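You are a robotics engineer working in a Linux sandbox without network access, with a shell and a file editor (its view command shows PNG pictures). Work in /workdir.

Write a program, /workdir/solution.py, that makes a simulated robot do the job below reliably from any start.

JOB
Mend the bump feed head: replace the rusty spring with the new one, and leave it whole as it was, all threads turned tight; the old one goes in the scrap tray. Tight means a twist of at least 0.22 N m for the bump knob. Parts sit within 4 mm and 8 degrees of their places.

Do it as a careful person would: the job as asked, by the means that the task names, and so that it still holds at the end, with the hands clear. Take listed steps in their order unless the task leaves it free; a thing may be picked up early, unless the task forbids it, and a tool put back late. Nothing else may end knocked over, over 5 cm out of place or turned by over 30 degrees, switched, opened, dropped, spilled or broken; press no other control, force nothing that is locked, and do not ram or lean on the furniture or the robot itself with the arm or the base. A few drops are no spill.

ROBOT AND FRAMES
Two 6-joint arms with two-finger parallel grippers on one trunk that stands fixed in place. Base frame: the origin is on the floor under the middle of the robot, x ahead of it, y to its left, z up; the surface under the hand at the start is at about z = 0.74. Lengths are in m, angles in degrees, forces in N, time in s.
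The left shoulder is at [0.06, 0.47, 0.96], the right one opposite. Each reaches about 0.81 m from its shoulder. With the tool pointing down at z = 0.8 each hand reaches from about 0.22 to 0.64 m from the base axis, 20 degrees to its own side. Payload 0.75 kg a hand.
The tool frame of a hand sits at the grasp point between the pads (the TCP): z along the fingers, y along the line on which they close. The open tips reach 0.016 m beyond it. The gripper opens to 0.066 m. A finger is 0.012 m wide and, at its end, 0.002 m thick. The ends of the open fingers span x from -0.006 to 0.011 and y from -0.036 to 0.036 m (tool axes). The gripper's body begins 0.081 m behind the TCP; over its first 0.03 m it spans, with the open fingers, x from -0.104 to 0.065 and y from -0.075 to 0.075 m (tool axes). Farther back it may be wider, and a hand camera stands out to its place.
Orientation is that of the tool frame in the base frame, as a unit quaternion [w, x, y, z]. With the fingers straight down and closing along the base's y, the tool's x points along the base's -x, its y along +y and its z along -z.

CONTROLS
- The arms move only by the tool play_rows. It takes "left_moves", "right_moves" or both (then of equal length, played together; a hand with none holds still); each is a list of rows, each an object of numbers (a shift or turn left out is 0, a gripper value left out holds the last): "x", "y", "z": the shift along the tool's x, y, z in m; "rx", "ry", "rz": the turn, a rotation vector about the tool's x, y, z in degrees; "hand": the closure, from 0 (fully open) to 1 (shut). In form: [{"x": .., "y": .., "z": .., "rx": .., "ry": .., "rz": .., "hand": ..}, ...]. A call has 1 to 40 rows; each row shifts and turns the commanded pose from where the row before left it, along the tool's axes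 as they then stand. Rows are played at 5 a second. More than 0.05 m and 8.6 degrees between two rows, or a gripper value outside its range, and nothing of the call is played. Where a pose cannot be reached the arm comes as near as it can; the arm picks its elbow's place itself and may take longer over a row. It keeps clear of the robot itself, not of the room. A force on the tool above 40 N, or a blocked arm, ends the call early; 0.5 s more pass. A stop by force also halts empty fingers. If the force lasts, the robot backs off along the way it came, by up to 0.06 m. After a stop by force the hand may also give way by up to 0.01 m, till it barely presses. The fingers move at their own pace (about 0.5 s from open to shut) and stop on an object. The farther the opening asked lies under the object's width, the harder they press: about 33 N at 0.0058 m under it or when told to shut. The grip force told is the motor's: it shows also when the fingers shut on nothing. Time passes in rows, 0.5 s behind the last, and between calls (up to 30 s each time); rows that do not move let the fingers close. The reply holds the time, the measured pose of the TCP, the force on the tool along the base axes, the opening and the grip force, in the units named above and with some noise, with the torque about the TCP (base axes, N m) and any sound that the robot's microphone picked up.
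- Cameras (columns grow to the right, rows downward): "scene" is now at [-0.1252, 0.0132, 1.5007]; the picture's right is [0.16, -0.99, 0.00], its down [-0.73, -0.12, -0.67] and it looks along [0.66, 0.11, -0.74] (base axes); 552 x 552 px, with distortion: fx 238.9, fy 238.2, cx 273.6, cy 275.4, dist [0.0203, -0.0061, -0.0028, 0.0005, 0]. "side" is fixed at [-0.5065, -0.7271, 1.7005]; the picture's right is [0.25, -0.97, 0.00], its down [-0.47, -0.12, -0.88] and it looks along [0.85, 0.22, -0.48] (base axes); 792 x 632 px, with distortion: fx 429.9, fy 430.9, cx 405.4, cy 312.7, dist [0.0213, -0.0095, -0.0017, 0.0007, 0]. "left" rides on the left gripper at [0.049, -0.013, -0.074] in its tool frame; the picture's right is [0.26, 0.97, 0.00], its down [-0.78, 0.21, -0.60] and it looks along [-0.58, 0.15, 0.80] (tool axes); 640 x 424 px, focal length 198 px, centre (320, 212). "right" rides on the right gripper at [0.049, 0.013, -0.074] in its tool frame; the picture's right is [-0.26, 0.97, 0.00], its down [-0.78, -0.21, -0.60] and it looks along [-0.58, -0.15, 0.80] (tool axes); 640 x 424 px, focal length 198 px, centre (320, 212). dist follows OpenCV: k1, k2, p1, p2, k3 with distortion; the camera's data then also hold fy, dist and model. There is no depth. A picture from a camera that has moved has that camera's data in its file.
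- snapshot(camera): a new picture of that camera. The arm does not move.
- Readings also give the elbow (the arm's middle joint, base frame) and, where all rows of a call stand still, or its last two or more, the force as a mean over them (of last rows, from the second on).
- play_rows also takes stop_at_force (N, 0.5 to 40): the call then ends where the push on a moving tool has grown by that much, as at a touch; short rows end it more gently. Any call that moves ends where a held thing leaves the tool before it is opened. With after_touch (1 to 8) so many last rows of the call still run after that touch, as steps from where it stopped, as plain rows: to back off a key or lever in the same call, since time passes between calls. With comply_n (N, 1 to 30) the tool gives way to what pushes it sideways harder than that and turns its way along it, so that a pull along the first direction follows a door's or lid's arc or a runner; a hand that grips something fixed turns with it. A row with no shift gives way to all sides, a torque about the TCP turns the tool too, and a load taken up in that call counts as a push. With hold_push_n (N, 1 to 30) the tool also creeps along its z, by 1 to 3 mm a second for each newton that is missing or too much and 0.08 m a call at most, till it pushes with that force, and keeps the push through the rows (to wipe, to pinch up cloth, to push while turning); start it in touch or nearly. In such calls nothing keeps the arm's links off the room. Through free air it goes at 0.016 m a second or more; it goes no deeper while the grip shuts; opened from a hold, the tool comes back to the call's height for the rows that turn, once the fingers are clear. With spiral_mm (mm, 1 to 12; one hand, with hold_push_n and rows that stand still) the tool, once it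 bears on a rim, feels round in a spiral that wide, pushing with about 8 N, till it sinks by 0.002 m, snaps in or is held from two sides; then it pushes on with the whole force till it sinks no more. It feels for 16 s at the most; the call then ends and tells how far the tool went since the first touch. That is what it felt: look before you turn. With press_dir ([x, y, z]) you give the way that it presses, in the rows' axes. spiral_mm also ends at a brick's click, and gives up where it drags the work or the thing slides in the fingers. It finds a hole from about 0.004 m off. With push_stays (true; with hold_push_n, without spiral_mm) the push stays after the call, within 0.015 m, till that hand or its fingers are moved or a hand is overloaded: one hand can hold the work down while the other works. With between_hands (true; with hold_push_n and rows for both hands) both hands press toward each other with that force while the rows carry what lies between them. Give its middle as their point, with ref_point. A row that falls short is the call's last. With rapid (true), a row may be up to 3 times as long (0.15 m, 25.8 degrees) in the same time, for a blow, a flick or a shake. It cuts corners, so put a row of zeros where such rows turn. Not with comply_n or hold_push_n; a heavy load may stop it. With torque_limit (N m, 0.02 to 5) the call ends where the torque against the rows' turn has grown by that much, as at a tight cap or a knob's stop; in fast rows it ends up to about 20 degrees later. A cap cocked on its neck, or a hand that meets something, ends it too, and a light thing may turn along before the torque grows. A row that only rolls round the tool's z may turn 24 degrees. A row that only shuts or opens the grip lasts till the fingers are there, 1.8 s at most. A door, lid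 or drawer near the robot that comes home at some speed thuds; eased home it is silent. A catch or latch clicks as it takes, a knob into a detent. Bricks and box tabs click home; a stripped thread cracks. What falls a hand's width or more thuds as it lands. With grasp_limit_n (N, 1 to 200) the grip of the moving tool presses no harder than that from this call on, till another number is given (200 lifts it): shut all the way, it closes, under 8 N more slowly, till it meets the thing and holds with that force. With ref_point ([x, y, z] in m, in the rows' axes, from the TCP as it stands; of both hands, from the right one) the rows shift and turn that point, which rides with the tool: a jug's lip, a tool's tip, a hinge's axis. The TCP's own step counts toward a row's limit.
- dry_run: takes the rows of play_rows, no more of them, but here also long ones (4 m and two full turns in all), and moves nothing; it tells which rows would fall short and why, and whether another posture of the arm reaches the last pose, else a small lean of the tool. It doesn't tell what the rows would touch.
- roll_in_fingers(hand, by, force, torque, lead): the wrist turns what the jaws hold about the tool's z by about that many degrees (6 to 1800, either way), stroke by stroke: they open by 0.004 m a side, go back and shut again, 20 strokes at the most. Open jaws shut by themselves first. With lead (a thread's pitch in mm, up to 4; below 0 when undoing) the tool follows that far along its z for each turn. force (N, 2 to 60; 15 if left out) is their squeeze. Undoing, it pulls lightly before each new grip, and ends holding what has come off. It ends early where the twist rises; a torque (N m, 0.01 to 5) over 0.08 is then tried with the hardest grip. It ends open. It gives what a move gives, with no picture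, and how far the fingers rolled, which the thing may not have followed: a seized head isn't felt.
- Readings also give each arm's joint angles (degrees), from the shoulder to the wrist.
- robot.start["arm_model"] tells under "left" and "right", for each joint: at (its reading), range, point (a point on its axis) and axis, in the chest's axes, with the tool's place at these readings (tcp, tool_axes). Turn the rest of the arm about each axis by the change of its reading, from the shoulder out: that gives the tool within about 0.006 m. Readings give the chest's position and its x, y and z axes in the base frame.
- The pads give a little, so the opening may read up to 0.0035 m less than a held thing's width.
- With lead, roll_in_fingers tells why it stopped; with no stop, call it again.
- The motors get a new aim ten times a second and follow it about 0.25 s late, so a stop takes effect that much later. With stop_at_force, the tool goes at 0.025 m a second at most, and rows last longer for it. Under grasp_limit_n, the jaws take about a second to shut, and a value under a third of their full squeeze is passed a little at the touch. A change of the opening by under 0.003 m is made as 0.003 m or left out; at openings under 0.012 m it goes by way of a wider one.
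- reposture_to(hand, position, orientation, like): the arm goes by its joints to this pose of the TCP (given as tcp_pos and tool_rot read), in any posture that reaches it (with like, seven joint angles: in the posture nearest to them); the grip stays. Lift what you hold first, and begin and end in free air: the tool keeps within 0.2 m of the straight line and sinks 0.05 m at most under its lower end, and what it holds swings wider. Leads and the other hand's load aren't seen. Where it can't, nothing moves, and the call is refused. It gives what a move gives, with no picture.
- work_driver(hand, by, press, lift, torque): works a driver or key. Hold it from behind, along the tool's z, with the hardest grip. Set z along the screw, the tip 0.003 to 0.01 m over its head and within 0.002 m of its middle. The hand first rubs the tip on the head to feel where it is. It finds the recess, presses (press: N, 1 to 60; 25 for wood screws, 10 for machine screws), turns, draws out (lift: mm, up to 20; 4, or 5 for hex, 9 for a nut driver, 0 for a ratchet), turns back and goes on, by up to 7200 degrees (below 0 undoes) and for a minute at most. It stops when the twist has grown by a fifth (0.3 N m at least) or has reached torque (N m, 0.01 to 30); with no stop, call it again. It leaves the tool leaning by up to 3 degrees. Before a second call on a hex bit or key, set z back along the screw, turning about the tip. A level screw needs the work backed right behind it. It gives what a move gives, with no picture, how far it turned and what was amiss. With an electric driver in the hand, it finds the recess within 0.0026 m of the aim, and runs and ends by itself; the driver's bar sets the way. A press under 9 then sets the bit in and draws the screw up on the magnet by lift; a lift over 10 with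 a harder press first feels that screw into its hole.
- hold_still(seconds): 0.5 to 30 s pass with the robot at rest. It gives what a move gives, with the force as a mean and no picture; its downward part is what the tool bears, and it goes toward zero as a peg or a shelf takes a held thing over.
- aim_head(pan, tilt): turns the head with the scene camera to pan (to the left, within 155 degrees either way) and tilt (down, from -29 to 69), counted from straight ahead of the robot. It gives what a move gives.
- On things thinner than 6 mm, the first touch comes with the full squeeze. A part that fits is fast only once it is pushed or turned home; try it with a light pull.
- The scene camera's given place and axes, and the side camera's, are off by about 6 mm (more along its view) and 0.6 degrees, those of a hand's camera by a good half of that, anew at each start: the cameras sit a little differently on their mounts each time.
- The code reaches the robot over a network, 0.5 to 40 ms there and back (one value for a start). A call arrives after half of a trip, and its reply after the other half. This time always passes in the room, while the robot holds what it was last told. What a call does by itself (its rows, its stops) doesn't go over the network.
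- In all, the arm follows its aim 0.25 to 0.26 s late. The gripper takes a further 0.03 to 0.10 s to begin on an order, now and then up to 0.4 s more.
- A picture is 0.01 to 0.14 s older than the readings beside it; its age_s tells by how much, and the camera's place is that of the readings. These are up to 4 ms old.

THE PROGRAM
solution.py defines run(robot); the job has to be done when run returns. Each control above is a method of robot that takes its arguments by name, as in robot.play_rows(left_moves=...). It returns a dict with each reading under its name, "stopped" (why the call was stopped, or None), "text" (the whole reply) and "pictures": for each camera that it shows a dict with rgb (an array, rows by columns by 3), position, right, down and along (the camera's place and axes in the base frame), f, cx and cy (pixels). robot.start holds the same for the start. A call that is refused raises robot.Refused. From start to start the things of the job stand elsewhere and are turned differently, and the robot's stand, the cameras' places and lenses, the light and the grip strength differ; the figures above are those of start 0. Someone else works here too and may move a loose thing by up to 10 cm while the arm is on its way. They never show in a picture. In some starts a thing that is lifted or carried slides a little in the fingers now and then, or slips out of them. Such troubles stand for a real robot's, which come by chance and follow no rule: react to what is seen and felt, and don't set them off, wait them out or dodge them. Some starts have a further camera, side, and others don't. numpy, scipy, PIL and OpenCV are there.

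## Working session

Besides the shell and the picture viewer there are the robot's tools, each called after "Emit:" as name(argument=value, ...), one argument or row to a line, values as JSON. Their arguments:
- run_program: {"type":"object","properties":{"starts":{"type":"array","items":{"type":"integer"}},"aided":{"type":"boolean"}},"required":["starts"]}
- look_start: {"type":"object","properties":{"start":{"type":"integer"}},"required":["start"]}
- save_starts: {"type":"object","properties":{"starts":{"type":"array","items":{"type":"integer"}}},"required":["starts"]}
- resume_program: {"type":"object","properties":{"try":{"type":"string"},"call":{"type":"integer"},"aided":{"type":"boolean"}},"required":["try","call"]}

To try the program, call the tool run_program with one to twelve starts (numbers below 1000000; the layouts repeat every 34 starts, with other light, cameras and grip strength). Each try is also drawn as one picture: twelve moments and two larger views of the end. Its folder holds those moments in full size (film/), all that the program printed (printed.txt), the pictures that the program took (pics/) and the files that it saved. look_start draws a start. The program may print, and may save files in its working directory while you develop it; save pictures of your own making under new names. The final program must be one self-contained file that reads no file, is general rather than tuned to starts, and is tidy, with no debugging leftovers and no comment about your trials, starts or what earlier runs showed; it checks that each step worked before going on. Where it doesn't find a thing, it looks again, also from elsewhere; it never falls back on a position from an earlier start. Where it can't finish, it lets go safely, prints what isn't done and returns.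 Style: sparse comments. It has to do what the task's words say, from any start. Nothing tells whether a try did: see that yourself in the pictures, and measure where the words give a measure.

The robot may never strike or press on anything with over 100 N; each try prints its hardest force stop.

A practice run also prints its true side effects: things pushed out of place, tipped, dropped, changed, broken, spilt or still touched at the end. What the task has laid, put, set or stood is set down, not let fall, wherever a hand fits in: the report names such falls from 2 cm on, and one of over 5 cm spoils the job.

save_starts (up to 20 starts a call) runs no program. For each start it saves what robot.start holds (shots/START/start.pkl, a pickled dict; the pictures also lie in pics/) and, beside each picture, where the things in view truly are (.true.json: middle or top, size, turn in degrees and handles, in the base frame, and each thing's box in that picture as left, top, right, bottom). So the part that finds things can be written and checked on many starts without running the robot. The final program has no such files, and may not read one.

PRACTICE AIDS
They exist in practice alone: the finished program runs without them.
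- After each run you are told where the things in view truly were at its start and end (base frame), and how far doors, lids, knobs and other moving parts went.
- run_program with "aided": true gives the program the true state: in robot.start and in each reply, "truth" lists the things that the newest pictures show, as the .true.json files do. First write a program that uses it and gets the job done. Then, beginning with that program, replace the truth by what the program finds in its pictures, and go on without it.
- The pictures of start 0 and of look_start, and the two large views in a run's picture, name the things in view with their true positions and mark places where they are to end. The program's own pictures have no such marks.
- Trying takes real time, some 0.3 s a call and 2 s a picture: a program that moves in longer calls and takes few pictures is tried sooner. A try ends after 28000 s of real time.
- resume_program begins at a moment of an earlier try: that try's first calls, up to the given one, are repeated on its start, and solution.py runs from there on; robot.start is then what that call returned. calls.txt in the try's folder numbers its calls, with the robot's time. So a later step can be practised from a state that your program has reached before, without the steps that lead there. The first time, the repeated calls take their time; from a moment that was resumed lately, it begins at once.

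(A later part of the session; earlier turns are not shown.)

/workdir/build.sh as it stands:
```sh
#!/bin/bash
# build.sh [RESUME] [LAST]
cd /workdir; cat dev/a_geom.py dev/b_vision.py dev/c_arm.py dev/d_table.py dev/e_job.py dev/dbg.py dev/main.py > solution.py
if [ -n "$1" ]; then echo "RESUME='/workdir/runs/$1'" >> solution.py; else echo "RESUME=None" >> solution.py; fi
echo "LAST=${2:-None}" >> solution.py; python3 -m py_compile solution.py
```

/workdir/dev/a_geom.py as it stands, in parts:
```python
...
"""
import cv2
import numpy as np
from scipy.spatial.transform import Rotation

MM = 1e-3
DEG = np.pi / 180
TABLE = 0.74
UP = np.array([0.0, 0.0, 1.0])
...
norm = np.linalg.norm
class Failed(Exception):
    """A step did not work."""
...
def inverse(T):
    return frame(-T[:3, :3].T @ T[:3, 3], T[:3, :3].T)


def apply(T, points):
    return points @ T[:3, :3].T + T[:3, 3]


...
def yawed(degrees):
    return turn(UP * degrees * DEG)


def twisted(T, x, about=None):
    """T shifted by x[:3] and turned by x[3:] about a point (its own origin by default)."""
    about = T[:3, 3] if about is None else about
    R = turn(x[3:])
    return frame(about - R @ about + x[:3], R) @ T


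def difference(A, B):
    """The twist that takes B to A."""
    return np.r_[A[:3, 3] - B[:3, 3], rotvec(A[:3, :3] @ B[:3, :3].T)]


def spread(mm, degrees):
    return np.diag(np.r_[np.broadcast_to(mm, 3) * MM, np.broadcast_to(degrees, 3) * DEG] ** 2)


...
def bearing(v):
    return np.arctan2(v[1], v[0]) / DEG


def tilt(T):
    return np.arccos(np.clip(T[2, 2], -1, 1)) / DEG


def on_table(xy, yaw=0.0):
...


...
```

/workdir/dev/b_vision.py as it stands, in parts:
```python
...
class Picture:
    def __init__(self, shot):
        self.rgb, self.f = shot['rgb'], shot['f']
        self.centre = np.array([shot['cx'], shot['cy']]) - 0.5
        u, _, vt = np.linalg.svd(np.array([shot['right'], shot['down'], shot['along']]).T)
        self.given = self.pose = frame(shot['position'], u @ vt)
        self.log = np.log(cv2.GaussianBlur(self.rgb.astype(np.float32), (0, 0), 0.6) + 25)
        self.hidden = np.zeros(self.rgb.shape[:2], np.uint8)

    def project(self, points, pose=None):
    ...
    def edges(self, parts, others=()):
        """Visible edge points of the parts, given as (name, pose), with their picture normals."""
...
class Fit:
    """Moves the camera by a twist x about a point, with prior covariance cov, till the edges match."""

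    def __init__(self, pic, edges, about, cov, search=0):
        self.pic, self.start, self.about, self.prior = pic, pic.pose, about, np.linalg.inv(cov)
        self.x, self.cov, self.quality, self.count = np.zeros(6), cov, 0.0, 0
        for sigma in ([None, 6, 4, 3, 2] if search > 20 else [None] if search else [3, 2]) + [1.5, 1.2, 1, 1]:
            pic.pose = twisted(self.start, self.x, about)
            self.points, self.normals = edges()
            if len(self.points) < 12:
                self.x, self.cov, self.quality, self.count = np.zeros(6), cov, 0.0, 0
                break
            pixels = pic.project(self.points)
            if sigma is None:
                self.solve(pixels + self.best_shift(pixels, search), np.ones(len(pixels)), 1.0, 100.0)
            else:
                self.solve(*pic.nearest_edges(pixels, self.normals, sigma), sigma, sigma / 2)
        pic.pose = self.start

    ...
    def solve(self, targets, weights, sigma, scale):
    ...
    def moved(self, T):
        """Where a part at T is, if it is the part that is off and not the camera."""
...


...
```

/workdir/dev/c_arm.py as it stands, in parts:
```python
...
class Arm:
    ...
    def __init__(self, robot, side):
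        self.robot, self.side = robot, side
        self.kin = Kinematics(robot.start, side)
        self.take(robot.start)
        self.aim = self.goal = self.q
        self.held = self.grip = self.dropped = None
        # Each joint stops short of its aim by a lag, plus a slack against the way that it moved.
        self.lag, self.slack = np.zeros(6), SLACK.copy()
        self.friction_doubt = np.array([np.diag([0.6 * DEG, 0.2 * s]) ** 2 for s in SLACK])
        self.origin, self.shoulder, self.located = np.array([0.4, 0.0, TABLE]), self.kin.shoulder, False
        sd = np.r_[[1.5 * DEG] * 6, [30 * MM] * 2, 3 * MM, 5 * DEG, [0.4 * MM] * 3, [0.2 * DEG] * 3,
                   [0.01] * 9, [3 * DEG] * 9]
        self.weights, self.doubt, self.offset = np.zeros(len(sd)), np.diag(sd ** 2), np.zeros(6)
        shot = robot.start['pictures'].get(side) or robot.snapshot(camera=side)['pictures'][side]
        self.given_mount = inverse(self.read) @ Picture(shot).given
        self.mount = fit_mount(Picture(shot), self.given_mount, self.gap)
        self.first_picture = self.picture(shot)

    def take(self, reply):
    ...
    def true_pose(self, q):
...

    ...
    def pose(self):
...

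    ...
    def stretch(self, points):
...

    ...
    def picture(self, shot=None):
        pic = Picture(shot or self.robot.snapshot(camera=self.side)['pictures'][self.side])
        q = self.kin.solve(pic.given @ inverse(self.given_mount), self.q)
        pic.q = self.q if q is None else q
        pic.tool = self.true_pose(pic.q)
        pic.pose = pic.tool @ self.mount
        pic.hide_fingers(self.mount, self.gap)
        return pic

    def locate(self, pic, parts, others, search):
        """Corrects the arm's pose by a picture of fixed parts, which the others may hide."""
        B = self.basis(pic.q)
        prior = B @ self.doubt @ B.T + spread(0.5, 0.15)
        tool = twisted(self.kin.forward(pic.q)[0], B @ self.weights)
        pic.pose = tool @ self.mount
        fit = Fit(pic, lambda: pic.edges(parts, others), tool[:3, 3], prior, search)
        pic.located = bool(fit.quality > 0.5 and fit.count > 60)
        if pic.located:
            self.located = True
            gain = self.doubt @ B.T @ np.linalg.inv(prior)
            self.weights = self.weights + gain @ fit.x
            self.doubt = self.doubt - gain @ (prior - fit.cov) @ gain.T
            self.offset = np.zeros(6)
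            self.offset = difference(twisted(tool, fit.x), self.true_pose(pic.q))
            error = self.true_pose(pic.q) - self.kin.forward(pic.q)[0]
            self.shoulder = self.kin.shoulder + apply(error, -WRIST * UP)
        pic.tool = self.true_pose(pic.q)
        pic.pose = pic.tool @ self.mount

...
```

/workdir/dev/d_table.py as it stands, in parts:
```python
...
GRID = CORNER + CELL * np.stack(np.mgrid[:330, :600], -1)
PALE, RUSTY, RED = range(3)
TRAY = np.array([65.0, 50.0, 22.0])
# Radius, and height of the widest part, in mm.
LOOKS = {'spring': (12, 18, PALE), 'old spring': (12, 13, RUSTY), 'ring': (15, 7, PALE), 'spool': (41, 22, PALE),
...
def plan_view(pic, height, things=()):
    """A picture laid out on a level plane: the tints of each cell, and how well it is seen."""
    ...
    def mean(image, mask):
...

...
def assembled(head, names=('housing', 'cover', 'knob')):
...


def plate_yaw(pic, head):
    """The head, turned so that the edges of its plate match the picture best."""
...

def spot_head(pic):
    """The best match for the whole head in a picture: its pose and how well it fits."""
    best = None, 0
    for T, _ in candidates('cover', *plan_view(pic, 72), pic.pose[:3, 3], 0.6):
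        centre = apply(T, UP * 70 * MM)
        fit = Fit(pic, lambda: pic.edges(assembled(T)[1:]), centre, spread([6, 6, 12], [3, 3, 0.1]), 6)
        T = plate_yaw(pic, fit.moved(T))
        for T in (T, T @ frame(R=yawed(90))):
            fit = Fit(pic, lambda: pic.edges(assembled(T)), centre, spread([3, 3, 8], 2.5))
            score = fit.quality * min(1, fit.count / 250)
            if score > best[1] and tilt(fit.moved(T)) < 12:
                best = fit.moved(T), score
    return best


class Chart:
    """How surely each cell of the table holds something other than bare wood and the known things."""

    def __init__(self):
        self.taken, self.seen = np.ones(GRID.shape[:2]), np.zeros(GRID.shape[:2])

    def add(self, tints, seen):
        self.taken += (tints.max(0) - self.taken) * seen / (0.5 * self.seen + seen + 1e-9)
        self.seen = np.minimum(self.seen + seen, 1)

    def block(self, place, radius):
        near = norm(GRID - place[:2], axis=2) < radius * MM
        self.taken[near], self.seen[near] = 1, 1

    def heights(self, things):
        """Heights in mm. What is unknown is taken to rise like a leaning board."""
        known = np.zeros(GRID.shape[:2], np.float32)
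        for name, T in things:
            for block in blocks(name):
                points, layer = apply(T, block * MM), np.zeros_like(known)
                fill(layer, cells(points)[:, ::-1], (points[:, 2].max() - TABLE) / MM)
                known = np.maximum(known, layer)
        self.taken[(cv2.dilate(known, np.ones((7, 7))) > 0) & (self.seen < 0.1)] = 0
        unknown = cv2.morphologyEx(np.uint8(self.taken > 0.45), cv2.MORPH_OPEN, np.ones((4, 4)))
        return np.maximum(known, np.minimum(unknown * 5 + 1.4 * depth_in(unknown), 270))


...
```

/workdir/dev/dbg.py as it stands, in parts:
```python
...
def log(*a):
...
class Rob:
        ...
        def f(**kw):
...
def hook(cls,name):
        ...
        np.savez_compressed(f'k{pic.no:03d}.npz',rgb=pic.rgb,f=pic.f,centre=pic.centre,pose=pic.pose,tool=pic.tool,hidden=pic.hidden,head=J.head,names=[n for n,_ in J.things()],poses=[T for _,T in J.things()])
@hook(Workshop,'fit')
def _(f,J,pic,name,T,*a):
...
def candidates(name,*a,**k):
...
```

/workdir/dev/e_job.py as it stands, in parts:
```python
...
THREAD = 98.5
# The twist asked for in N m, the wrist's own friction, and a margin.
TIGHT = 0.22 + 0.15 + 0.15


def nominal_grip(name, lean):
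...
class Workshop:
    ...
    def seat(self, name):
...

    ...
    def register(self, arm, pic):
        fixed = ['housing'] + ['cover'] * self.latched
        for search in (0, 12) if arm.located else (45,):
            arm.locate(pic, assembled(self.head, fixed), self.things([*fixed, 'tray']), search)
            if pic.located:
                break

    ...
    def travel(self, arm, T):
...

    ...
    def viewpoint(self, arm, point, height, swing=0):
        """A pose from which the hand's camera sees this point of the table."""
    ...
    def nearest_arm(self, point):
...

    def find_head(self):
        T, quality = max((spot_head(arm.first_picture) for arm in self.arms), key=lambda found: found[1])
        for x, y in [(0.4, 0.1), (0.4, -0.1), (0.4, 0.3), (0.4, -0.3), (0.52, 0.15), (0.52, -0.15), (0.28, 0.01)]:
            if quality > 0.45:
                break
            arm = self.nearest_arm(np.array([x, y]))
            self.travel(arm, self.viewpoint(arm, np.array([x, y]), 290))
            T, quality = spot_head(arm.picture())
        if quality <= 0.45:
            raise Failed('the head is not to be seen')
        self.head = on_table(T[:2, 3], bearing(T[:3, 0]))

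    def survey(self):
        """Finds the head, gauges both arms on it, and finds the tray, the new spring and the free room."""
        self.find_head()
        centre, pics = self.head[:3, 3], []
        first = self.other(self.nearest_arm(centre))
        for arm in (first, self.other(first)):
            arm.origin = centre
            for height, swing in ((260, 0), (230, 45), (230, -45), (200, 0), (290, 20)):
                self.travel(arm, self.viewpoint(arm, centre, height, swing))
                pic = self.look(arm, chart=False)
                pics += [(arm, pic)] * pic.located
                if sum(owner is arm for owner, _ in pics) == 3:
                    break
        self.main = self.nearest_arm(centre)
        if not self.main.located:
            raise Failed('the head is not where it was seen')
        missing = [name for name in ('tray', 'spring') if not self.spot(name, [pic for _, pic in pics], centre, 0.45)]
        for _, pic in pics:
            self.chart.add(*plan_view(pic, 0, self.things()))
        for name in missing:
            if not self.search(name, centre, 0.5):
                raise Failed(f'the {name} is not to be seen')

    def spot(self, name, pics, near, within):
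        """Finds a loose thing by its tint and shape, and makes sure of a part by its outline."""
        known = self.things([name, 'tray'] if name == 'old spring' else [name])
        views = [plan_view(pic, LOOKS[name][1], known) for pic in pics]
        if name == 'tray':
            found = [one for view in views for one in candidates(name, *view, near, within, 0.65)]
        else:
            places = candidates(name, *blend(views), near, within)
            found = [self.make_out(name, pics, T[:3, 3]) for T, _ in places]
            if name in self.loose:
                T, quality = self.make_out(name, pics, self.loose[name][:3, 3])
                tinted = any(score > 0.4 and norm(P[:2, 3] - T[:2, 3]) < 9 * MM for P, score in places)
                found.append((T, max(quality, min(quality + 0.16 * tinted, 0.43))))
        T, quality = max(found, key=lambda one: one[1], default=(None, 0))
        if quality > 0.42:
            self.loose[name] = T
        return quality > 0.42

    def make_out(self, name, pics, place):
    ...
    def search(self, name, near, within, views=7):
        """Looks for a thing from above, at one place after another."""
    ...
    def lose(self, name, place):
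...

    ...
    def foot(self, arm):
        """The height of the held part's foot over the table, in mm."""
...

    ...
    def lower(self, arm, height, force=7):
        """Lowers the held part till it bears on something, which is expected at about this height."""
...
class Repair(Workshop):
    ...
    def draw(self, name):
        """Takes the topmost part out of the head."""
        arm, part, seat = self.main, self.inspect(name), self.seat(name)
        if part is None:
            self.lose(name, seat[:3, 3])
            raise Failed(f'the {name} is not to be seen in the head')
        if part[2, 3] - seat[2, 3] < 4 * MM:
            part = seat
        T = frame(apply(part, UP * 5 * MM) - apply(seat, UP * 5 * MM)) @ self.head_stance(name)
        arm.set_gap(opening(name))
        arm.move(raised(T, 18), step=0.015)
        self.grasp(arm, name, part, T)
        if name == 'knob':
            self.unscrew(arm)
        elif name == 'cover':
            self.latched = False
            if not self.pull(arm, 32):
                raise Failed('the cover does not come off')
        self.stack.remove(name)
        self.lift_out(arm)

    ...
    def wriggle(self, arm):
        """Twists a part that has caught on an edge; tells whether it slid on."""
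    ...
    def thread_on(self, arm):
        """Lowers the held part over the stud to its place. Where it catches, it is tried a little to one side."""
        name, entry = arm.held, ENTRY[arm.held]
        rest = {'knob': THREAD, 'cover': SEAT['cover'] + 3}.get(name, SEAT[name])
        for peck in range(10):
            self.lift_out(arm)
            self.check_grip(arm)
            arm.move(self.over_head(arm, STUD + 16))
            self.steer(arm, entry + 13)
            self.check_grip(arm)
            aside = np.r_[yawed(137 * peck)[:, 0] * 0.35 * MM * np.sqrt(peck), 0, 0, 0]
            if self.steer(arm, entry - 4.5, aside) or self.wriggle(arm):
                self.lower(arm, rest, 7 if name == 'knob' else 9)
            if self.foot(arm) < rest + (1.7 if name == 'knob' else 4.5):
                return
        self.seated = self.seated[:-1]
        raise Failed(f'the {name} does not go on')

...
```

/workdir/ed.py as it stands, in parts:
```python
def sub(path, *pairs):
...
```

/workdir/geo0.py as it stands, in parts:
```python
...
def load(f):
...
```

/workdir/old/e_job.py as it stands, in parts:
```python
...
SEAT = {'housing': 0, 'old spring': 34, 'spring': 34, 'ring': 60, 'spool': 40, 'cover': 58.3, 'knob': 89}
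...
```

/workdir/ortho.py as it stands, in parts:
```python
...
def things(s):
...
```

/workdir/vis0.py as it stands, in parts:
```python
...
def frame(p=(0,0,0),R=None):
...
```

```bash
cd /workdir; python3 - <<'E'
from ed import sub
sub('dev/b_vision.py',
('''    def __init__(self, pic, edges, about, cov, search=0):
''','''    def __init__(self, pic, edges, about, cov, search=0, guess=np.zeros(6)):
'''),
('''        self.x, self.cov, self.quality, self.count = np.zeros(6), cov, 0.0, 0
        for sigma in ([None, 6, 4, 3, 2] if search > 20 else [None] if search else [3, 2]) + [1.5, 1.2, 1, 1]:
''','''        self.x, self.cov, self.quality, self.count = guess, cov, 0.0, 0
        for sigma in ([None] if search else [3, 2]) + [1.5, 1.2, 1, 1]:
'''))
sub('dev/c_arm.py',
('''        self.origin, self.shoulder, self.located = np.array([0.4, 0.0, TABLE]), self.kin.shoulder, False
''','''        self.origin, self.shoulder = np.array([0.4, 0.0, TABLE]), self.kin.shoulder
'''),
('''    def locate(self, pic, parts, others, search):
        """Corrects the arm's pose by a picture of fixed parts, which the others may hide."""
''','''    def locate(self, pic, parts, others=(), search=0, shift=np.eye(4)):
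        """Corrects the arm's pose by a picture of fixed parts, which the others may hide; shift is a first guess."""
'''),
('''tool[:3, 3], prior, search)
''','''tool[:3, 3], prior, search, difference(shift @ tool, tool))
'''),
('''            self.located = True
''',''))
sub('dev/e_job.py',
('''        for search in (0, 12) if arm.located else (45,):
''','''        for search in (0, 12):
'''),
('''    def find_head(self):
''','''        missing = [name for name in ('tray', 'spring')''','''    def find_head(self):
        """Roughly where the head stands."""
        T, quality = max((spot_head(arm.first_picture) for arm in self.arms), key=lambda found: found[1])
        for x, y in [(0.4, 0.1), (0.4, -0.1), (0.4, 0.3), (0.4, -0.3), (0.52, 0.15), (0.52, -0.15), (0.28, 0.01)]:
            if quality > 0.45 and not self.swing:
                break
            arm = self.nearest_arm(np.array([x, y]))
            self.travel(arm, self.viewpoint(arm, np.array([x, y]), 290))
            T, quality = spot_head(arm.picture())
            if quality > 0.45:
                break
        if quality <= 0.45:
            raise Failed('the head is not to be seen')
        return T[:3, 3]

    def gauge(self, views):
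        """Fixes the head's pose and corrects both arms by it. Its plate is nearly square, so the pictures vote."""
        def agreeing(T):
            return [one for one in sightings if abs(one.pose[:3, 0] @ T[:3, 0]) > 0.9]

        sightings = [Sighting(arm, pic, *spot_head(pic)) for arm, pic in views]
        sightings = sorted((one for one in sightings if one.quality > 0.45), key=lambda one: -one.quality)
        sightings = max((agreeing(one.pose) for one in sightings), key=len, default=[])
        if len({one.arm for one in sightings}) < 2:
            raise Failed('the head is not where it was seen')
        self.head = on_table(np.mean([one.pose[:2, 3] for one in sightings], 0), bearing(sightings[0].pose[:3, 0]))
        for arm in self.arms:
            _, pic, seen, _ = next(one for one in sightings if one.arm is arm)
            seen = seen @ frame(R=yawed(180 * (seen[:3, 0] @ self.head[:3, 0] < 0)))
            arm.origin = self.head[:3, 3]
            arm.locate(pic, assembled(self.head), shift=self.head @ inverse(seen))
            if not pic.located:
                raise Failed('the head does not look as it should')
        for arm, pic in views:
            if not pic.located:
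                self.register(arm, pic)

    def survey(self):
        """Finds the head, the tray, the new spring and the free room."""
        centre, views = self.find_head(), []
        for arm in sorted(self.arms, key=lambda arm: -arm.stretch(centre)):
            for height, swing in ((260, 0), (230, 45), (230, -45)):
                self.travel(arm, self.viewpoint(arm, centre, height, swing + self.swing))
                views.append((arm, arm.picture()))
        self.gauge(views)
        centre, pics = self.head[:3, 3], [pic for _, pic in views if pic.located]
        self.main = self.nearest_arm(centre)
'''),
)
E
grep -n "missing = " -B3 -A8 dev/e_job.py; cat ed.py
```

```text
161-        self.gauge(views)
162-        centre, pics = self.head[:3, 3], [pic for _, pic in views if pic.located]
163-        self.main = self.nearest_arm(centre)
164:        missing = [name for name in ('tray', 'spring') if not self.spot(name, [pic for _, pic in pics], centre, 0.45)]
165-        for _, pic in pics:
166-            self.chart.add(*plan_view(pic, 0, self.things()))
167-        for name in missing:
168-            if not self.search(name, centre, 0.5):
169-                raise Failed(f'the {name} is not to be seen')
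170-
171-    def spot(self, name, pics, near, within):
172-        """Finds a loose thing by its tint and shape, and makes sure of a part by its outline."""
def sub(path, *pairs):
    s=open(path).read()
    for p in pairs:
        if len(p)==3:
            a=s[s.index(p[0]):]; a=a[:a.index(p[1])]; assert s.count(p[0])==1,(path,p[0]); b=p[2]
        else: a,b=p
        assert s.count(a)==1,(path,s.count(a),a)
        s=s.replace(a,b)
    open(path,'w').write(s)
```

```bash
cd /workdir; python3 - <<'E'
from ed import sub
sub('dev/b_vision.py',
('''        self.hidden = np.zeros(self.rgb.shape[:2], np.uint8)
''','''        self.hidden, self.located = np.zeros(self.rgb.shape[:2], np.uint8), False
'''))
sub('dev/c_arm.py',
('''        self.first_picture = self.picture(shot)
''','''        self.picture(shot)
'''),
('''        pic = Picture(shot or self.robot''','''        pic = self.last_picture = Picture(shot or self.robot'''))
sub('dev/a_geom.py',
('''import cv2
import numpy as np
''','''from collections import namedtuple

import cv2
import numpy as np
'''))
sub('dev/e_job.py',
('''spot_head(arm.first_picture)''','''spot_head(arm.last_picture)'''),
('''quality > 0.45 and not self.swing:''','''quality > 0.45:'''),
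('''            T, quality = spot_head(arm.picture())
            if quality > 0.45:
                break
''','''            T, quality = spot_head(arm.picture())
'''),
('''self.spot(name, [pic for _, pic in pics], centre, 0.45)]
        for _, pic in pics:
''','''self.spot(name, pics, centre, 0.45)]
        for pic in pics:
'''),
('''TIGHT = 0.22 + 0.15 + 0.15
''','''TIGHT = 0.22 + 0.15 + 0.15
Sighting = namedtuple('Sighting', 'arm pic pose quality')
'''))
E
cat mock.py | head -80; grep -n "first_picture\|located" dev/*.py mock*.py
```

```text
import sys,os,pickle,json,glob,copy,numpy as np,cv2
from ortho import things
S={}; exec(compile(open('/workdir/solution.py').read(),'solution.py','exec'),S); globals().update({k:v for k,v in S.items() if k[0]!='_' and k not in('things','log')})
COL={'housing':(45,45,45),'spring':(170,170,175),'old spring':(110,55,35),'ring':(240,225,200),'spool':(130,130,135),'cover':(200,60,70),'knob':(40,40,42)}
class Mock:
    class Refused(Exception): pass
    def __init__(s,n,events=()):
        s.start=pickle.load(open(f'/workdir/shots/{n}/start.pkl','rb')); T=things(n); s.t=0; s.events=list(events)
        if n==33: T['scrap tray']=dict(centre=[.314,.037],yaw=-82)
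        s.H=on_table(T['head cover']['centre'],T['head cover']['yaw']+90); s.tray=on_table(T['scrap tray']['centre'],T['scrap tray']['yaw'])
        l=T.get('leaflet',dict(centre=[.7,.2],yaw=-90)); s.leaf=on_table(l['centre'],l['yaw']+90)
        s.parts={k:raised(s.H,SEAT[k]) for k in STACK}; s.parts['spring']=on_table(T['new spring']['centre'])
        s.thread=0.; s.snap=True; s.A={}
        for k in ('left','right'):
            class A: pass
            a=s.A[k]=A(); a.kin=Kinematics(s.start,k); a.q=np.array(s.start[k+'_joint angles'])[JOINTS]*DEG; a.cmd=a.T=a.kin.forward(a.q)[0]; a.gap=.066; a.held=None; a.F=np.zeros(3); a.tz=0; a.qc=a.q
            p=Picture(s.start['pictures'][k]); a.given=inverse(a.T)@p.given; a.mount=fit_mount(p,a.given,.066)
    def reply(s,text='',stopped=None,pics={}):
        r=dict(t=s.t,text=text,stopped=stopped,pictures=pics)
        for k,a in s.A.items():
            j=np.zeros(7); j[JOINTS]=a.q/DEG
            r.update({k+'_joint angles':j.round(1),k+'_tcp_pos':a.T[:3,3].round(4),k+'_finger_gap':a.gap,k+'_contact_force':a.F,k+'_ft_torque':[0,0,a.tz],k+'_finger_force':0})
        return r
    def axial(s,P): return norm(P[:2,3]-s.H[:2,3])<6*MM
    def floor(s,name,P):
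        if s.axial(P): return TABLE+MM*(89+min(s.thread,9.5) if name=='knob' else 60.8 if name=='cover' and not s.snap else SEAT[name])
        return TABLE+4*MM*all(abs(apply(inverse(s.tray),P[:3,3])[:2])<TRAY[:2]*MM)
    def play_rows(s,left_moves=None,right_moves=None,torque_limit=None,**o):
        a=s.A['left' if left_moves else 'right']; text=''; rows=left_moves or right_moves; assert len(rows)<=40; s.t+=.5
        for row in rows:
            g=lambda *k:np.array([row.get(i,0.) for i in k]); s.t+=.2
            assert norm(g('x','y','z'))<=.05 and (norm(g('rx','ry','rz'))<=8.6 or not g('x','y','rx','ry').any() and abs(row['rz'])<=24),row
            assert all(type(v) in (float,int,np.float64) for v in row.values())
            cmd=a.cmd@frame(g('x','y','z'),turn(g('rx','ry','rz')*DEG)); q=a.kin.solve(cmd,a.qc)
            if q is None: a.cmd=a.T; return s.reply('out of reach')
            a.cmd,a.qc=cmd,q; sl=np.array([.3,.62,.42,.15,.1,.3])*DEG; qn=q-np.eye(6)[1]*DEG*(1.2-3*norm((cmd[:3,3]-a.kin.shoulder)[:2]))
            qf=a.q.clip(qn-sl,qn+sl); T=a.kin.forward(qf)[0]; a.F=UP*4*(qn-qf)[1]/sl[1]; a.tz=0
            if a.held:
                P=T@a.grip; was=a.T@a.grip
                if a.held=='knob' and s.axial(P) and was[2,3]<TABLE+98.6*MM:
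                    s.thread=min(9.6,s.thread-row.get('rz',0)/360*1.3); a.tz=.1
                    if s.thread<0:
                        s.thread=0; a.tz=.6
                        if torque_limit: a.cmd,a.qc=a.T,a.q; return s.reply('','the torque grew')
                elif a.held=='knob': s.thread=9.6
                low=s.floor(a.held,P); d=low-P[2,3]
                if a.held=='cover' and s.axial(P):
                    if s.snap and d<-12*MM: s.snap=False; text='heard: pop'
                    elif not s.snap and d>18*MM: s.snap=True; text='heard: snap'; d-=2.5*MM
                if d>0 or s.axial(P) and (a.held=='cover' and s.snap or a.held=='knob' and s.thread<9): T=frame(UP*d)@T; a.F=a.F+UP*d*1300
            a.T=T; a.q=a.kin.solve(T,q)
            for e in list(s.events):
                if e(s,a): s.events.remove(e)
            if a.held: s.parts[a.held]=T@a.grip
            if 'hand' in row:
                gap=(1-row['hand'])*.066; s.t+=.5
                if a.held and gap>a.gap:
                    P=s.parts[a.held].copy(); fall=P[2,3]-s.floor(a.held,P)
                    if fall>3*MM: print('FALL',a.held,fall)
                    P[2,3]-=fall; s.parts[a.held]=P; a.held=None
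                if not a.held:
                    for name,P in sorted(s.parts.items(),key=lambda i:-WIDTH[i[0]]):
                        c=apply(P,UP*(GRIP[name]-8)*MM); d=apply(inverse(T),c)/MM-[0,0,8]
                        if gap<WIDTH[name]*MM<a.gap and abs(d[0])<9 and abs(d[1])<10 and abs(d[2])<7:
                            a.held=name; a.grip=inverse(T)@P; a.grip[1,3]*=s.axial(P); a.gap=(WIDTH[name]-1.5)*MM; break
                    else: a.gap=gap
        return s.reply(text)
    def snapshot(s,camera):
        a=s.A[camera]; C=a.T@a.mount; G=a.T@a.given; v,u=np.mgrid[:424,:640]
        rays=np.c_[(u.ravel()-319.5)/198,(v.ravel()-211.5)/198,np.ones(u.size)]@C[:3,:3].T; e=C[:3,3]
        def plane(T,z):
            E=apply(inverse(T),e); D=rays@T[:3,:3]; t=(z*MM-E[2])/D[:,2]; return np.where(t>0,t,np.inf),(E+t[:,None]*D)/MM
        im=np.full((u.size,3),(120.,115,110)); depth=np.full(u.size,np.inf)
        def put(t,k,c): k=k&(t<depth); depth[k]=t[k]; im[k]=c if np.ndim(c)==1 else c[k]
        t,P=plane(s.H,0); edge=max(.2,s.H[0,3]-.25)-s.H[0,3]; put(t,(P[:,0]>edge*1e3)&(P[:,1]>-420),(215,165,120))
        t,P=plane(s.H,3); put(t,(abs(P[:,0])<55)&(abs(P[:,1])<60),(160,75,45))
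        t,P=plane(s.H,9.5); put(t,np.hypot(abs(P[:,0])-45,abs(P[:,1])-50)<4.1,(200,200,200))
        for z in (2,12,22): t,P=plane(s.tray,z); put(t,(abs(P[:,0])<65)&(abs(P[:,1])<50)&((z==2)|(abs(P[:,0])>58)|(abs(P[:,1])>43)),(150,150,155))
        t,P=plane(s.leaf@frame([-.0965,0,0],turn([0,-54*DEG,0])),0); put(t,(P[:,0]>0)&(P[:,0]<328)&(abs(P[:,1])<210),(235,225,215))
        for name,T in [('housing',s.H),*s.parts.items()]:
dev/b_vision.py:102:        self.hidden, self.located = np.zeros(self.rgb.shape[:2], np.uint8), False
dev/c_arm.py:146:        pic.located = bool(fit.quality > 0.5 and fit.count > 60)
dev/c_arm.py:147:        if pic.located:
dev/dbg.py:72:    f(J,A,pic); F=G_['fits'][-1]; log(' LOOK',A.side[0],pic.located,round(F.quality,2),F.count,F.x*SC)
dev/e_job.py:64:            if pic.located:
dev/e_job.py:147:            if not pic.located:
dev/e_job.py:150:            if not pic.located:
dev/e_job.py:161:        centre, pics = self.head[:3, 3], [pic for _, pic in views if pic.located]
```

```bash
cd /workdir; python3 - <<'E'
from ed import sub
sub('dev/dbg.py',
('''@hook(Workshop,'fit')''','''@hook(Workshop,'gauge')
def _(f,J,views):
    global spot_head
    old=spot_head
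    def sh(pic):
        T,q=old(pic); log(' HEAD',pic.no,round(q,2),*(() if T is None else (T[:3,3]*1e3,round(bearing(T[:3,0])),'tilt',round(tilt(T),1)))); return T,q
    spot_head=sh
    try: f(J,views)
    finally: spot_head=old
    for A,pic in views:
        if pic.located and not os.path.exists(f'k{pic.no:03d}.npz'): np.savez_compressed(f'k{pic.no:03d}.npz',rgb=pic.rgb,f=pic.f,centre=pic.centre,pose=pic.pose,tool=pic.tool,hidden=pic.hidden,head=J.head,names=[n for n,_ in J.things()],poses=[T for _,T in J.things()])
@hook(Workshop,'fit')'''))
E
./build.sh; cat > t26.py <<'E'
import sys,glob,os,time,pickle,numpy as np,cv2
S={'__name__':'sol'}; exec(''.join(open(f'/workdir/dev/{f}.py').read() for f in ('a_geom','b_vision','c_arm','d_table','e_job')),S); globals().update({k:v for k,v in S.items() if k[0]!='_'})
def restore(name):
    class U(pickle.Unpickler):
        def persistent_load(s,k): return None if k=='robot' else S[k[4:]]
    return U(open(name,'rb')).load()
rng=np.random.default_rng(int(sys.argv[1]))
for d in sorted(sum((glob.glob(f'runs/{p}_start*') for p in sys.argv[2:]),[])):
    job=restore(d+'/s0.pkl')[0]; L=[l.split() for l in open(d+'/log.txt') if 'LOOK' in l]; views=[]
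    for arm in job.arms:
        x=np.r_[rng.normal(0,[18,18,5])*MM,rng.normal(0,[1.5,1.5,4])*DEG]
        for l in [l for l in L if l[3]==arm.side[0]][:3]:
            k=np.load(f'{d}/k{int(l[0]):03d}.npz'); pic=Picture.__new__(Picture); pic.located=False
            pic.rgb,pic.f,pic.centre,pic.hidden=k['rgb'],float(k['f']),k['centre'],k['hidden']; pic.log=np.log(cv2.GaussianBlur(pic.rgb.astype(np.float32),(0,0),0.6)+25)
            T=twisted(k['tool'],x,k['head'][:3,3]+UP*.25); pic.q=arm.kin.solve(T,arm.q)
            if pic.q is None: pic.q=arm.kin.solve(k['tool'],arm.q)
            if pic.q is None: continue
            pic.tool=arm.true_pose(pic.q); pic.pose=pic.tool@arm.mount; views.append((arm,pic))
    t=time.time(); seen=[spot_head(p) for _,p in views]; t=time.time()-t
    try: job.gauge(views); r=f'{bearing(job.head[:3,0]):.0f} vs {bearing(k["head"][:3,0]):.0f}'
    except Failed as e: r=str(e)
    print(d[5:],r,''.join('x.'[not p.located] for _,p in views),[(round(float(q),2),None if T is None else round(bearing(T[:3,0]))%180) for T,q in seen],round(t,1))
E
python3 t26.py 0 028 026 024
```

```text
Traceback (most recent call last):
  File "/workdir/t26.py", line 9, in <module>
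    job=restore(d+'/s0.pkl')[0]; L=[l.split() for l in open(d+'/log.txt') if 'LOOK' in l]; views=[]
        ~~~~~~~^^^^^^^^^^^^^
  File "/workdir/t26.py", line 6, in restore
    return U(open(name,'rb')).load()
             ~~~~^^^^^^^^^^^
FileNotFoundError: [Errno 2] No such file or directory: 'runs/024_start65/s0.pkl'
```

```bash
cd /workdir; ls runs/*/s0.pkl | tr '\n' ' '; ls runs/024_start65 | head -5; du -sh runs; df -h . | tail -1; ls shots | wc -l; python3 t26.py 0 028 026
```

```text
runs/028_start89/s0.pkl calls.txt
chart0.png
chart1.png
film.png
k003.npz
4.4G	runs
/dev/vda        252G  7.4G   74G  10% /
35Traceback (most recent call last):
  File "/workdir/t26.py", line 9, in <module>
    job=restore(d+'/s0.pkl')[0]; L=[l.split() for l in open(d+'/log.txt') if 'LOOK' in l]; views=[]
        ~~~~~~~^^^^^^^^^^^^^
  File "/workdir/t26.py", line 6, in restore
    return U(open(name,'rb')).load()
             ~~~~^^^^^^^^^^^
FileNotFoundError: [Errno 2] No such file or directory: 'runs/026_start65/s0.pkl'
```

```bash
cd /workdir; cp runs/028_start89/s0.pkl bak/s0.pkl; sed -i "s#restore(d+'/s0.pkl')#restore('bak/s0.pkl')#; s#T=twisted(k\['tool'\],x#arm.mount=inverse(k['tool'])@k['pose']; T=twisted(k['tool'],x#" t26.py; python3 t26.py 0 028 026 024
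```

```text
024_start65 0 vs -1 xxxxxx [(0.73, 0), (0.72, 0), (0.75, 0), (0.73, 179), (0.71, 179), (0.73, 179)] 1.6
024_start66 178 vs 176 xxxxxx [(0.73, 175), (0.72, 175), (0.7, 175), (0.79, 178), (0.79, 178), (0.75, 178)] 1.8
024_start67 7 vs 5 xxxxxx [(0.74, 6), (0.74, 6), (0.73, 6), (0.87, 7), (0.84, 7), (0.86, 7)] 1.6
024_start68 10 vs 2 xxxxxx [(0.66, 8), (0.63, 8), (0.67, 8), (0.74, 10), (0.73, 10), (0.74, 10)] 1.7
024_start69 177 vs -0 xxxxxx [(0.77, 2), (0.76, 2), (0.75, 2), (0.83, 177), (0.82, 177), (0.83, 177)] 1.5
024_start70 3 vs 3 xxx.xx [(0.66, 2), (0.61, 2), (0.64, 2), (0.71, 5), (0.83, 3), (0.81, 3)] 1.6
024_start71 177 vs 1 xxxxxx [(0.69, 5), (0.73, 5), (0.7, 5), (0.77, 177), (0.76, 177), (0.77, 177)] 1.8
024_start72 7 vs 3 xxxxxx [(0.69, 9), (0.68, 9), (0.71, 9), (0.79, 7), (0.81, 7), (0.78, 7)] 1.7
024_start73 4 vs -0 xxxxxx [(0.73, 4), (0.71, 4), (0.72, 4), (0.71, 1), (0.72, 2), (0.71, 2)] 1.6
024_start74 3 vs 177 xxxxxx [(0.74, 178), (0.73, 178), (0.73, 178), (0.75, 3), (0.77, 3), (0.69, 2)] 1.4
024_start75 -1 vs 2 xxxxxx [(0.71, 179), (0.71, 179), (0.69, 179), (0.62, 3), (0.56, 3), (0.63, 3)] 1.8
024_start76 3 vs 2 xxxxxx [(0.66, 6), (0.69, 7), (0.54, 6), (0.77, 3), (0.76, 3), (0.72, 3)] 1.7
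026_start65 174 vs 1 xxxxxx [(0.7, 5), (0.68, 5), (0.72, 5), (0.8, 174), (0.77, 175), (0.82, 174)] 1.7
026_start77 173 vs -2 xxxxxx [(0.68, 177), (0.7, 177), (0.66, 177), (0.81, 172), (0.82, 173), (0.76, 172)] 1.7
026_start78 -2 vs -0 xxxxxx [(0.74, 1), (0.71, 1), (0.76, 1), (0.78, 178), (0.72, 178), (0.77, 178)] 1.8
026_start79 4 vs 2 xxxxxx [(0.75, 4), (0.75, 4), (0.78, 4), (0.77, 176), (0.74, 176), (0.72, 176)] 1.7
026_start80 5 vs 3 xxxxxx [(0.67, 1), (0.64, 0), (0.69, 0), (0.79, 5), (0.75, 5), (0.76, 6)] 1.7
026_start81 2 vs -0 xxxxxx [(0.71, 5), (0.71, 5), (0.71, 5), (0.86, 2), (0.85, 2), (0.82, 2)] 1.8
026_start82 177 vs 177 xxxxxx [(0.46, 80), (0.68, 169), (0.46, 78), (0.77, 177), (0.77, 177), (0.73, 177)] 1.8
026_start83 7 vs 1 xxxxxx [(0.69, 7), (0.69, 7), (0.66, 7), (0.6, 175), (0.56, 175), (0.65, 176)] 1.8
026_start84 2 vs 1 xxxxxx [(0.78, 2), (0.74, 2), (0.75, 2), (0.77, 1), (0.74, 1), (0.72, 1)] 1.3
026_start85 175 vs 177 xxxxxx [(0.69, 177), (0.67, 177), (0.71, 177), (0.82, 175), (0.8, 175), (0.77, 175)] 1.8
026_start86 0 vs -0 xxxxxx [(0.67, 176), (0.69, 176), (0.72, 176), (0.7, 0), (0.73, 0), (0.79, 0)] 1.2
026_start87 173 vs 177 xxxxxx [(0.63, 3), (0.63, 3), (0.58, 3), (0.88, 173), (0.87, 173), (0.34, 83)] 1.6
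028_start89 the head is not where it was seen ...... [(0.59, 98), (0.55, 98), (0.42, 98), (0.73, 1), (0.68, 1), (0.72, 1)] 1.7
```

```bash
cd /workdir; python3 - <<'E'
from ed import sub
sub('dev/b_vision.py',
('''search=0, guess=np.zeros(6)):
''','''search=0, guess=np.zeros(6), rough=(3, 2)):
'''),
('''        for sigma in ([None] if search else [3, 2]) + [1.5, 1.2, 1, 1]:
''','''        for sigma in [*([None] if search else rough), 1.5, 1.2, 1, 1]:
'''))
sub('dev/d_table.py',
('''def spot_head(pic):
''','''class Chart:''','''def spot_head(pic):
    """The matches for the whole head in a picture, the best first. Each is tried with its plate both ways round."""
    found = []
    for T, _ in candidates('cover', *plan_view(pic, 72), pic.pose[:3, 3], 0.6):
        centre = apply(T, UP * 70 * MM)
        fit = Fit(pic, lambda: pic.edges(assembled(T)[1:]), centre, spread([6, 6, 12], [3, 3, 0.1]), 6)
        T = plate_yaw(pic, fit.moved(T))
        for T in (T, T @ frame(R=yawed(90))):
            fits = [Fit(pic, lambda: pic.edges(assembled(T)), centre, spread([6, 6, 10], 3), rough=rough)
                    for rough in ((3, 2), (8, 6, 4, 3, 2))]
            fit = max(fits, key=lambda fit: fit.quality)
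            quality = fit.quality * min(1, fit.count / 250)
            if quality > 0.45 and tilt(fit.moved(T)) < 12:
                found.append(Sighting(pic, fit.moved(T), quality))
    return sorted(found, key=lambda one: -one.quality)


'''),
('''PALE, RUSTY, RED = range(3)
''','''PALE, RUSTY, RED = range(3)
Sighting = namedtuple('Sighting', 'pic pose quality')
'''))
sub('dev/e_job.py',
('''Sighting = namedtuple('Sighting', 'arm pic pose quality')
''',''),
('''    def find_head(self):
''','''        centre, pics = self.head[:3, 3], [pic''','''    def find_head(self):
        """Roughly where the head stands."""
        found = [one for arm in self.arms for one in spot_head(arm.last_picture)]
        for x, y in [(0.4, 0.1), (0.4, -0.1), (0.4, 0.3), (0.4, -0.3), (0.52, 0.15), (0.52, -0.15), (0.28, 0.01)]:
            if not found:
                arm = self.nearest_arm(np.array([x, y]))
                self.travel(arm, self.viewpoint(arm, np.array([x, y]), 290))
                found = spot_head(arm.picture())
        if not found:
            raise Failed('the head is not to be seen')
        return max(found, key=lambda one: one.quality).pose[:3, 3]

    def gauge(self, views):
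        """Fixes the head's pose and corrects both arms by it. Its plate is nearly square, so the pictures vote."""
        found = sorted((one for pic in views for one in spot_head(pic)), key=lambda one: -one.quality)
        camps = [[one for one in found if abs(one.pose[:3, 0] @ T[:3, 0]) > 0.9] for _, T, _ in found]
        found = max(camps, key=lambda camp: sum(one.quality - 0.4 for one in camp), default=[])
        if len({views[one.pic] for one in found}) < 2:
            raise Failed('the head is not where it was seen')
        self.head = on_table(np.mean([one.pose[:2, 3] for one in found], 0), bearing(found[0].pose[:3, 0]))
        for arm in self.arms:
            pic, T, _ = next(one for one in found if views[one.pic] is arm)
            T = T @ frame(R=yawed(180 * (T[:3, 0] @ self.head[:3, 0] < 0)))
            arm.origin = self.head[:3, 3]
            arm.locate(pic, assembled(self.head), shift=self.head @ inverse(T))
            if not pic.located:
                raise Failed('the head does not look as it should')
        for pic, arm in views.items():
            if not pic.located:
                self.register(arm, pic)

    def survey(self):
        """Finds the head, the tray, the new spring and the free room."""
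        centre, views = self.find_head(), {}
        for arm in sorted(self.arms, key=lambda arm: -arm.stretch(centre)):
            for height, swing in ((260, 0), (230, 45), (230, -45)):
                self.travel(arm, self.viewpoint(arm, centre, height, swing + self.swing))
                views[arm.picture()] = arm
        self.gauge(views)
'''),
('''[pic for _, pic in views if pic.located]''','''[pic for pic in views if pic.located]'''))
sub('dev/dbg.py',
('''        T,q=old(pic); log(''','''    spot_head=sh''','''        r=old(pic); log(' HEAD',pic.no,[(round(float(q),2),str(T[:3,3]*1e3),round(bearing(T[:3,0])),round(tilt(T))) for _,T,q in r]); return r
'''),
('for A,pic in views:','for pic in views:'))
sub('t26.py',
('job.gauge(views)','job.gauge({p:a for a,p in views})'),
('''[(round(float(q),2),None if T is None else round(bearing(T[:3,0]))%180) for T,q in seen]''','''' | '.join(' '.join(f'{q*100:.0f}@{round(bearing(T[:3,0]))%180}' for _,T,q in s) for s in seen)'''))
E
python3 t26.py 0 028 026 024
```

```text
024_start65 0 vs -1 xxxxxx 73@0 60@90 | 72@0 58@91 | 75@0 60@85 | 73@179 61@86 | 70@179 58@89 | 73@179 58@88 2.4
024_start66 178 vs 176 xxxxxx 73@175 63@79 | 72@175 59@85 | 70@175 60@90 | 79@178 69@82 | 79@178 67@82 | 74@178 64@82 2.7
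024_start67 7 vs 5 xxxxxx 74@6 61@101 | 73@6 60@97 | 74@6 63@102 | 87@7 77@92 | 84@7 74@97 | 86@7 73@93 2.6
024_start68 10 vs 2 xxxxxx 66@8 55@98 | 63@8 53@98 | 67@8 51@98 | 74@10 60@105 | 74@10 61@105 | 74@10 58@105 2.8
024_start69 177 vs -0 xxxxxx 77@2 64@97 | 76@2 60@97 | 75@2 64@97 | 83@177 68@82 | 82@177 71@82 | 83@177 72@81 2.3
024_start70 3 vs 3 xxx.xx 66@2 52@86 | 61@2 51@86 | 63@2 52@97 | 71@5 61@103 | 83@3 71@92 | 81@3 65@92 2.6
024_start71 177 vs 1 xxxxxx 69@5 56@90 | 73@5 62@95 | 70@5 58@90 | 77@177 67@82 | 76@177 65@81 | 78@177 68@80 2.8
024_start72 7 vs 3 xxxxxx 69@9 57@94 | 67@9 54@99 | 70@9 57@99 | 79@7 66@93 | 81@7 70@91 | 77@7 65@91 2.4
024_start73 4 vs -0 xxxxxx 73@4 55@94 | 72@4 54@96 | 73@4 61@89 | 71@1 63@85 | 72@2 55@92 | 71@2 58@92 2.5
024_start74 3 vs 177 xxxxxx 74@178 60@88 | 73@178 62@94 | 73@178 62@94 | 75@3 65@87 | 77@3 62@92 | 69@2 55@97 2.2
024_start75 -1 vs 2 xxxxxx 71@179 54@90 | 71@179 57@90 | 69@179 59@94 | 63@3 51@88 | 56@3 48@93 | 63@3 50@94 2.7
024_start76 3 vs 2 xxxxxx 67@6 54@96 | 70@7 49@96 | 67@6 56@103 | 77@3 67@88 | 76@3 61@97 | 72@3 52@93 2.5
026_start65 174 vs 1 xxxxxx 70@5 56@95 | 68@5 56@94 | 72@5 57@96 | 81@174 64@82 | 77@175 66@79 | 82@174 64@85 2.6
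026_start77 173 vs -2 xxxxxx 68@177 49@87 | 71@177 55@83 | 66@177 56@83 | 82@172 70@76 | 82@173 70@77 | 76@172 67@76 2.6
026_start78 -2 vs -0 xxxxxx 75@1 56@89 | 71@1 60@86 | 76@1 60@86 | 78@178 68@89 | 72@178 65@86 | 77@178 67@88 2.5
026_start79 4 vs 2 xxxxxx 75@4 62@94 | 76@4 62@94 | 78@4 66@94 | 77@176 68@80 | 74@176 61@81 | 72@176 64@80 2.6
026_start80 5 vs 3 xxxxxx 67@1 55@90 | 64@0 53@90 | 68@0 56@84 | 80@5 71@89 | 75@5 64@90 | 76@6 69@89 2.6
026_start81 2 vs -0 xxxxxx 71@5 59@90 | 71@5 58@95 | 71@5 60@90 | 86@2 72@98 | 85@2 73@97 | 82@2 68@98 2.7
026_start82 177 vs 177 xxxxxx 63@170 51@79 | 68@169 51@79 | 61@169 46@78 | 77@177 68@82 | 77@177 64@82 | 74@177 64@81 2.6
026_start83 7 vs 1 xxxxxx 70@7 54@97 | 69@7 47@97 | 65@7 57@102 | 62@175 53@85 | 57@175 49@86 | 64@176 52@86 2.7
026_start84 2 vs 1 xxxxxx 78@2 59@92 | 75@2 59@92 | 74@2 64@98 | 78@1 67@85 | 74@1 63@85 | 73@1 64@85 1.8
026_start85 175 vs 177 xxxxxx 69@177 58@87 | 67@177 54@87 | 71@177 58@81 | 81@175 67@85 | 80@175 67@80 | 77@175 63@84 2.7
026_start86 0 vs -0 xxxxxx 67@176 56@86 | 69@176 57@86 | 72@176 58@81 | 71@0 67@89 | 74@0 66@89 | 79@0 71@84 1.8
026_start87 173 vs 177 xxxxxx 63@3 52@97 | 63@3 54@97 | 58@3 48@93 | 88@173 75@88 | 86@173 73@78 | 85@173 71@81 2.6
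028_start89 1 vs 94 xxxxxx 59@98 | 72@8 56@98 |  | 74@1 64@85 | 68@1 58@86 | 72@1 62@85 2.7
```

```bash
cd /workdir; cat > t27.py <<'E'
import sys,re,glob,numpy as np,collections
def vec(s): return np.array([float(x) for x in s.split()])
TN={'spring':'new spring','old spring':'rusty spring','ring':'thrust ring','spool':'wound spool','cover':'head cover','knob':'bump knob'}
P=collections.defaultdict(list); N=collections.defaultdict(list)
for pat in sys.argv[1:]:
  for d in sorted(glob.glob(f'runs/{pat}_start*')):
    truth={}; head=None; groups=collections.defaultdict(list); step=0
    for l in open(d+'/log.txt'):
        if '=====' in l: step=int(l.split('===== ')[1].split()[0])
        m=re.search(r'TRUTH (.+?) \[(.*?)\] yaw',l)
        if m:
            truth[m[1]]=np.array(eval('['+m[2]+']'))*1e3
            if head is None and m[1]=='head cover': head=truth[m[1]]
        m=re.search(r' [lr] (\S+) \d+ p \[',l)
        if m: held='foot' in l
        m=re.search(r'FIT (.+?) ([\d.]+) (\d+) from \[(.*?)\] to \[(.*?)\] tilt ([\d.]+)',l)
        if m and step and not held and abs(vec(m[4])[:2]).max()>.01 and TN[m[1]] in truth:
            e=np.linalg.norm(vec(m[5])[:2]-(truth[TN[m[1]]]-head)[:2]); groups[(l.split()[0],m[1])].append((float(m[2]),e))
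    for (no,name),v in groups.items():
        good=[q for q,e in v if e<30]; bad=[q for q,e in v if e>=60]
        if good: P[name].append((max(good),d[5:],no))
        if bad: N[name].append((max(bad),d[5:],no))
for k in P:
    v=sorted(P[k]); q=np.array([x[0] for x in v]); print('+',k,len(v),np.percentile(q,[0,3,10,50,90]).round(2),v[:3])
    v=sorted(N[k])[::-1]; q=np.array([x[0] for x in v] or [0]); print('-',k,len(v),np.percentile(q,[50,90,97,100]).round(2),v[:3])
E
python3 t27.py 021 023 024 026
```

```text
+ knob 142 [0.65 0.74 0.79 0.88 0.91] [(0.65, '024_start65', '364'), (0.71, '024_start72', '305'), (0.73, '026_start87', '325')]
- knob 4 [0.21 0.25 0.26 0.26] [(0.26, '024_start65', '120'), (0.23, '024_start65', '55'), (0.19, '024_start65', '30')]
+ cover 142 [0.64 0.67 0.7  0.75 0.8 ] [(0.64, '023_start58', '98'), (0.67, '023_start57', '320'), (0.67, '023_start58', '274')]
- cover 0 [0. 0. 0. 0.] []
+ spool 151 [0.53 0.61 0.63 0.73 0.8 ] [(0.53, '024_start70', '325'), (0.58, '024_start70', '118'), (0.59, '024_start70', '322')]
- spool 8 [0.08 0.17 0.19 0.2 ] [(0.2, '024_start67', '250'), (0.16, '024_start67', '118'), (0.12, '024_start75', '113')]
+ ring 148 [0.6  0.66 0.71 0.78 0.83] [(0.6, '024_start76', '242'), (0.63, '024_start67', '207'), (0.63, '024_start67', '220')]
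- ring 48 [0.16 0.28 0.31 0.31] [(0.31, '023_start45', '213'), (0.31, '023_start45', '132'), (0.3, '026_start79', '140')]
+ old spring 612 [0.46 0.57 0.59 0.65 0.72] [(0.46, '024_start70', '161'), (0.48, '026_start87', '163'), (0.5, '026_start80', '162')]
- old spring 106 [0.2  0.3  0.34 0.45] [(0.45, '024_start73', '162'), (0.38, '023_start57', '174'), (0.34, '023_start64', '373')]
+ spring 256 [0.25 0.47 0.55 0.62 0.69] [(0.25, '024_start70', '251'), (0.32, '026_start82', '200'), (0.33, '024_start70', '243')]
- spring 133 [0.06 0.2  0.28 0.36] [(0.36, '024_start70', '248'), (0.32, '023_start55', '182'), (0.3, '024_start70', '256')]
```

```bash
cd /workdir; python3 - <<'E'
from ed import sub
sub('dev/e_job.py',
('''        if quality > 0.42:
            self.loose[name] = T
        return quality > 0.42
''','''        sure = quality > (0.42 if 'spring' in name else 0.48)
        if sure:
            self.loose[name] = T
        return sure
'''),
('''            self.lose(name, seat[:3, 3])
            raise Failed(f'the {name} is not to be seen in the head')
''','''            if name not in ('knob', 'cover'):
                self.lose(name, seat[:3, 3])
            raise Failed(f'the {name} is not to be seen in the head')
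'''),
('''        rest = {'knob': THREAD, 'cover': SEAT['cover'] + 3}.get(name, SEAT[name])
''','''        rest = {'knob': THREAD, 'cover': SEAT['cover'] + 3}.get(name, SEAT[name])
        force, leeway = (7, 1.7) if name == 'knob' else (9, 4.5)
'''),
('''                self.lower(arm, rest, 7 if name == 'knob' else 9)
            if self.foot(arm) < rest + (1.7 if name == 'knob' else 4.5):
''','''                self.lower(arm, rest, force)
                if self.foot(arm) > rest + 4.5 and self.wriggle(arm):
                    self.lower(arm, rest, force)
            if self.foot(arm) < rest + leeway:
'''))
E
./build.sh; python3 mock.py "0" 2>&1 | tail -5
```

```text
--- 0 []
[18 20s] head [420.7  80.6] left {'tray': ('[  19.3 -252.6]', 90), 'spring': ('[-112.6  -34.8]', 0)}
[414 502s] DONE
[414 502s] real 40 cpu 57
    {'old spring': (-1, -2, 4), 'ring': (0, 0, 60), 'spool': (0, 0, 40), 'cover': (0, 0, 58), 'knob': (0, 0, 89), 'spring': (0, 0, 34)} 0.00036163245692444985 True
```

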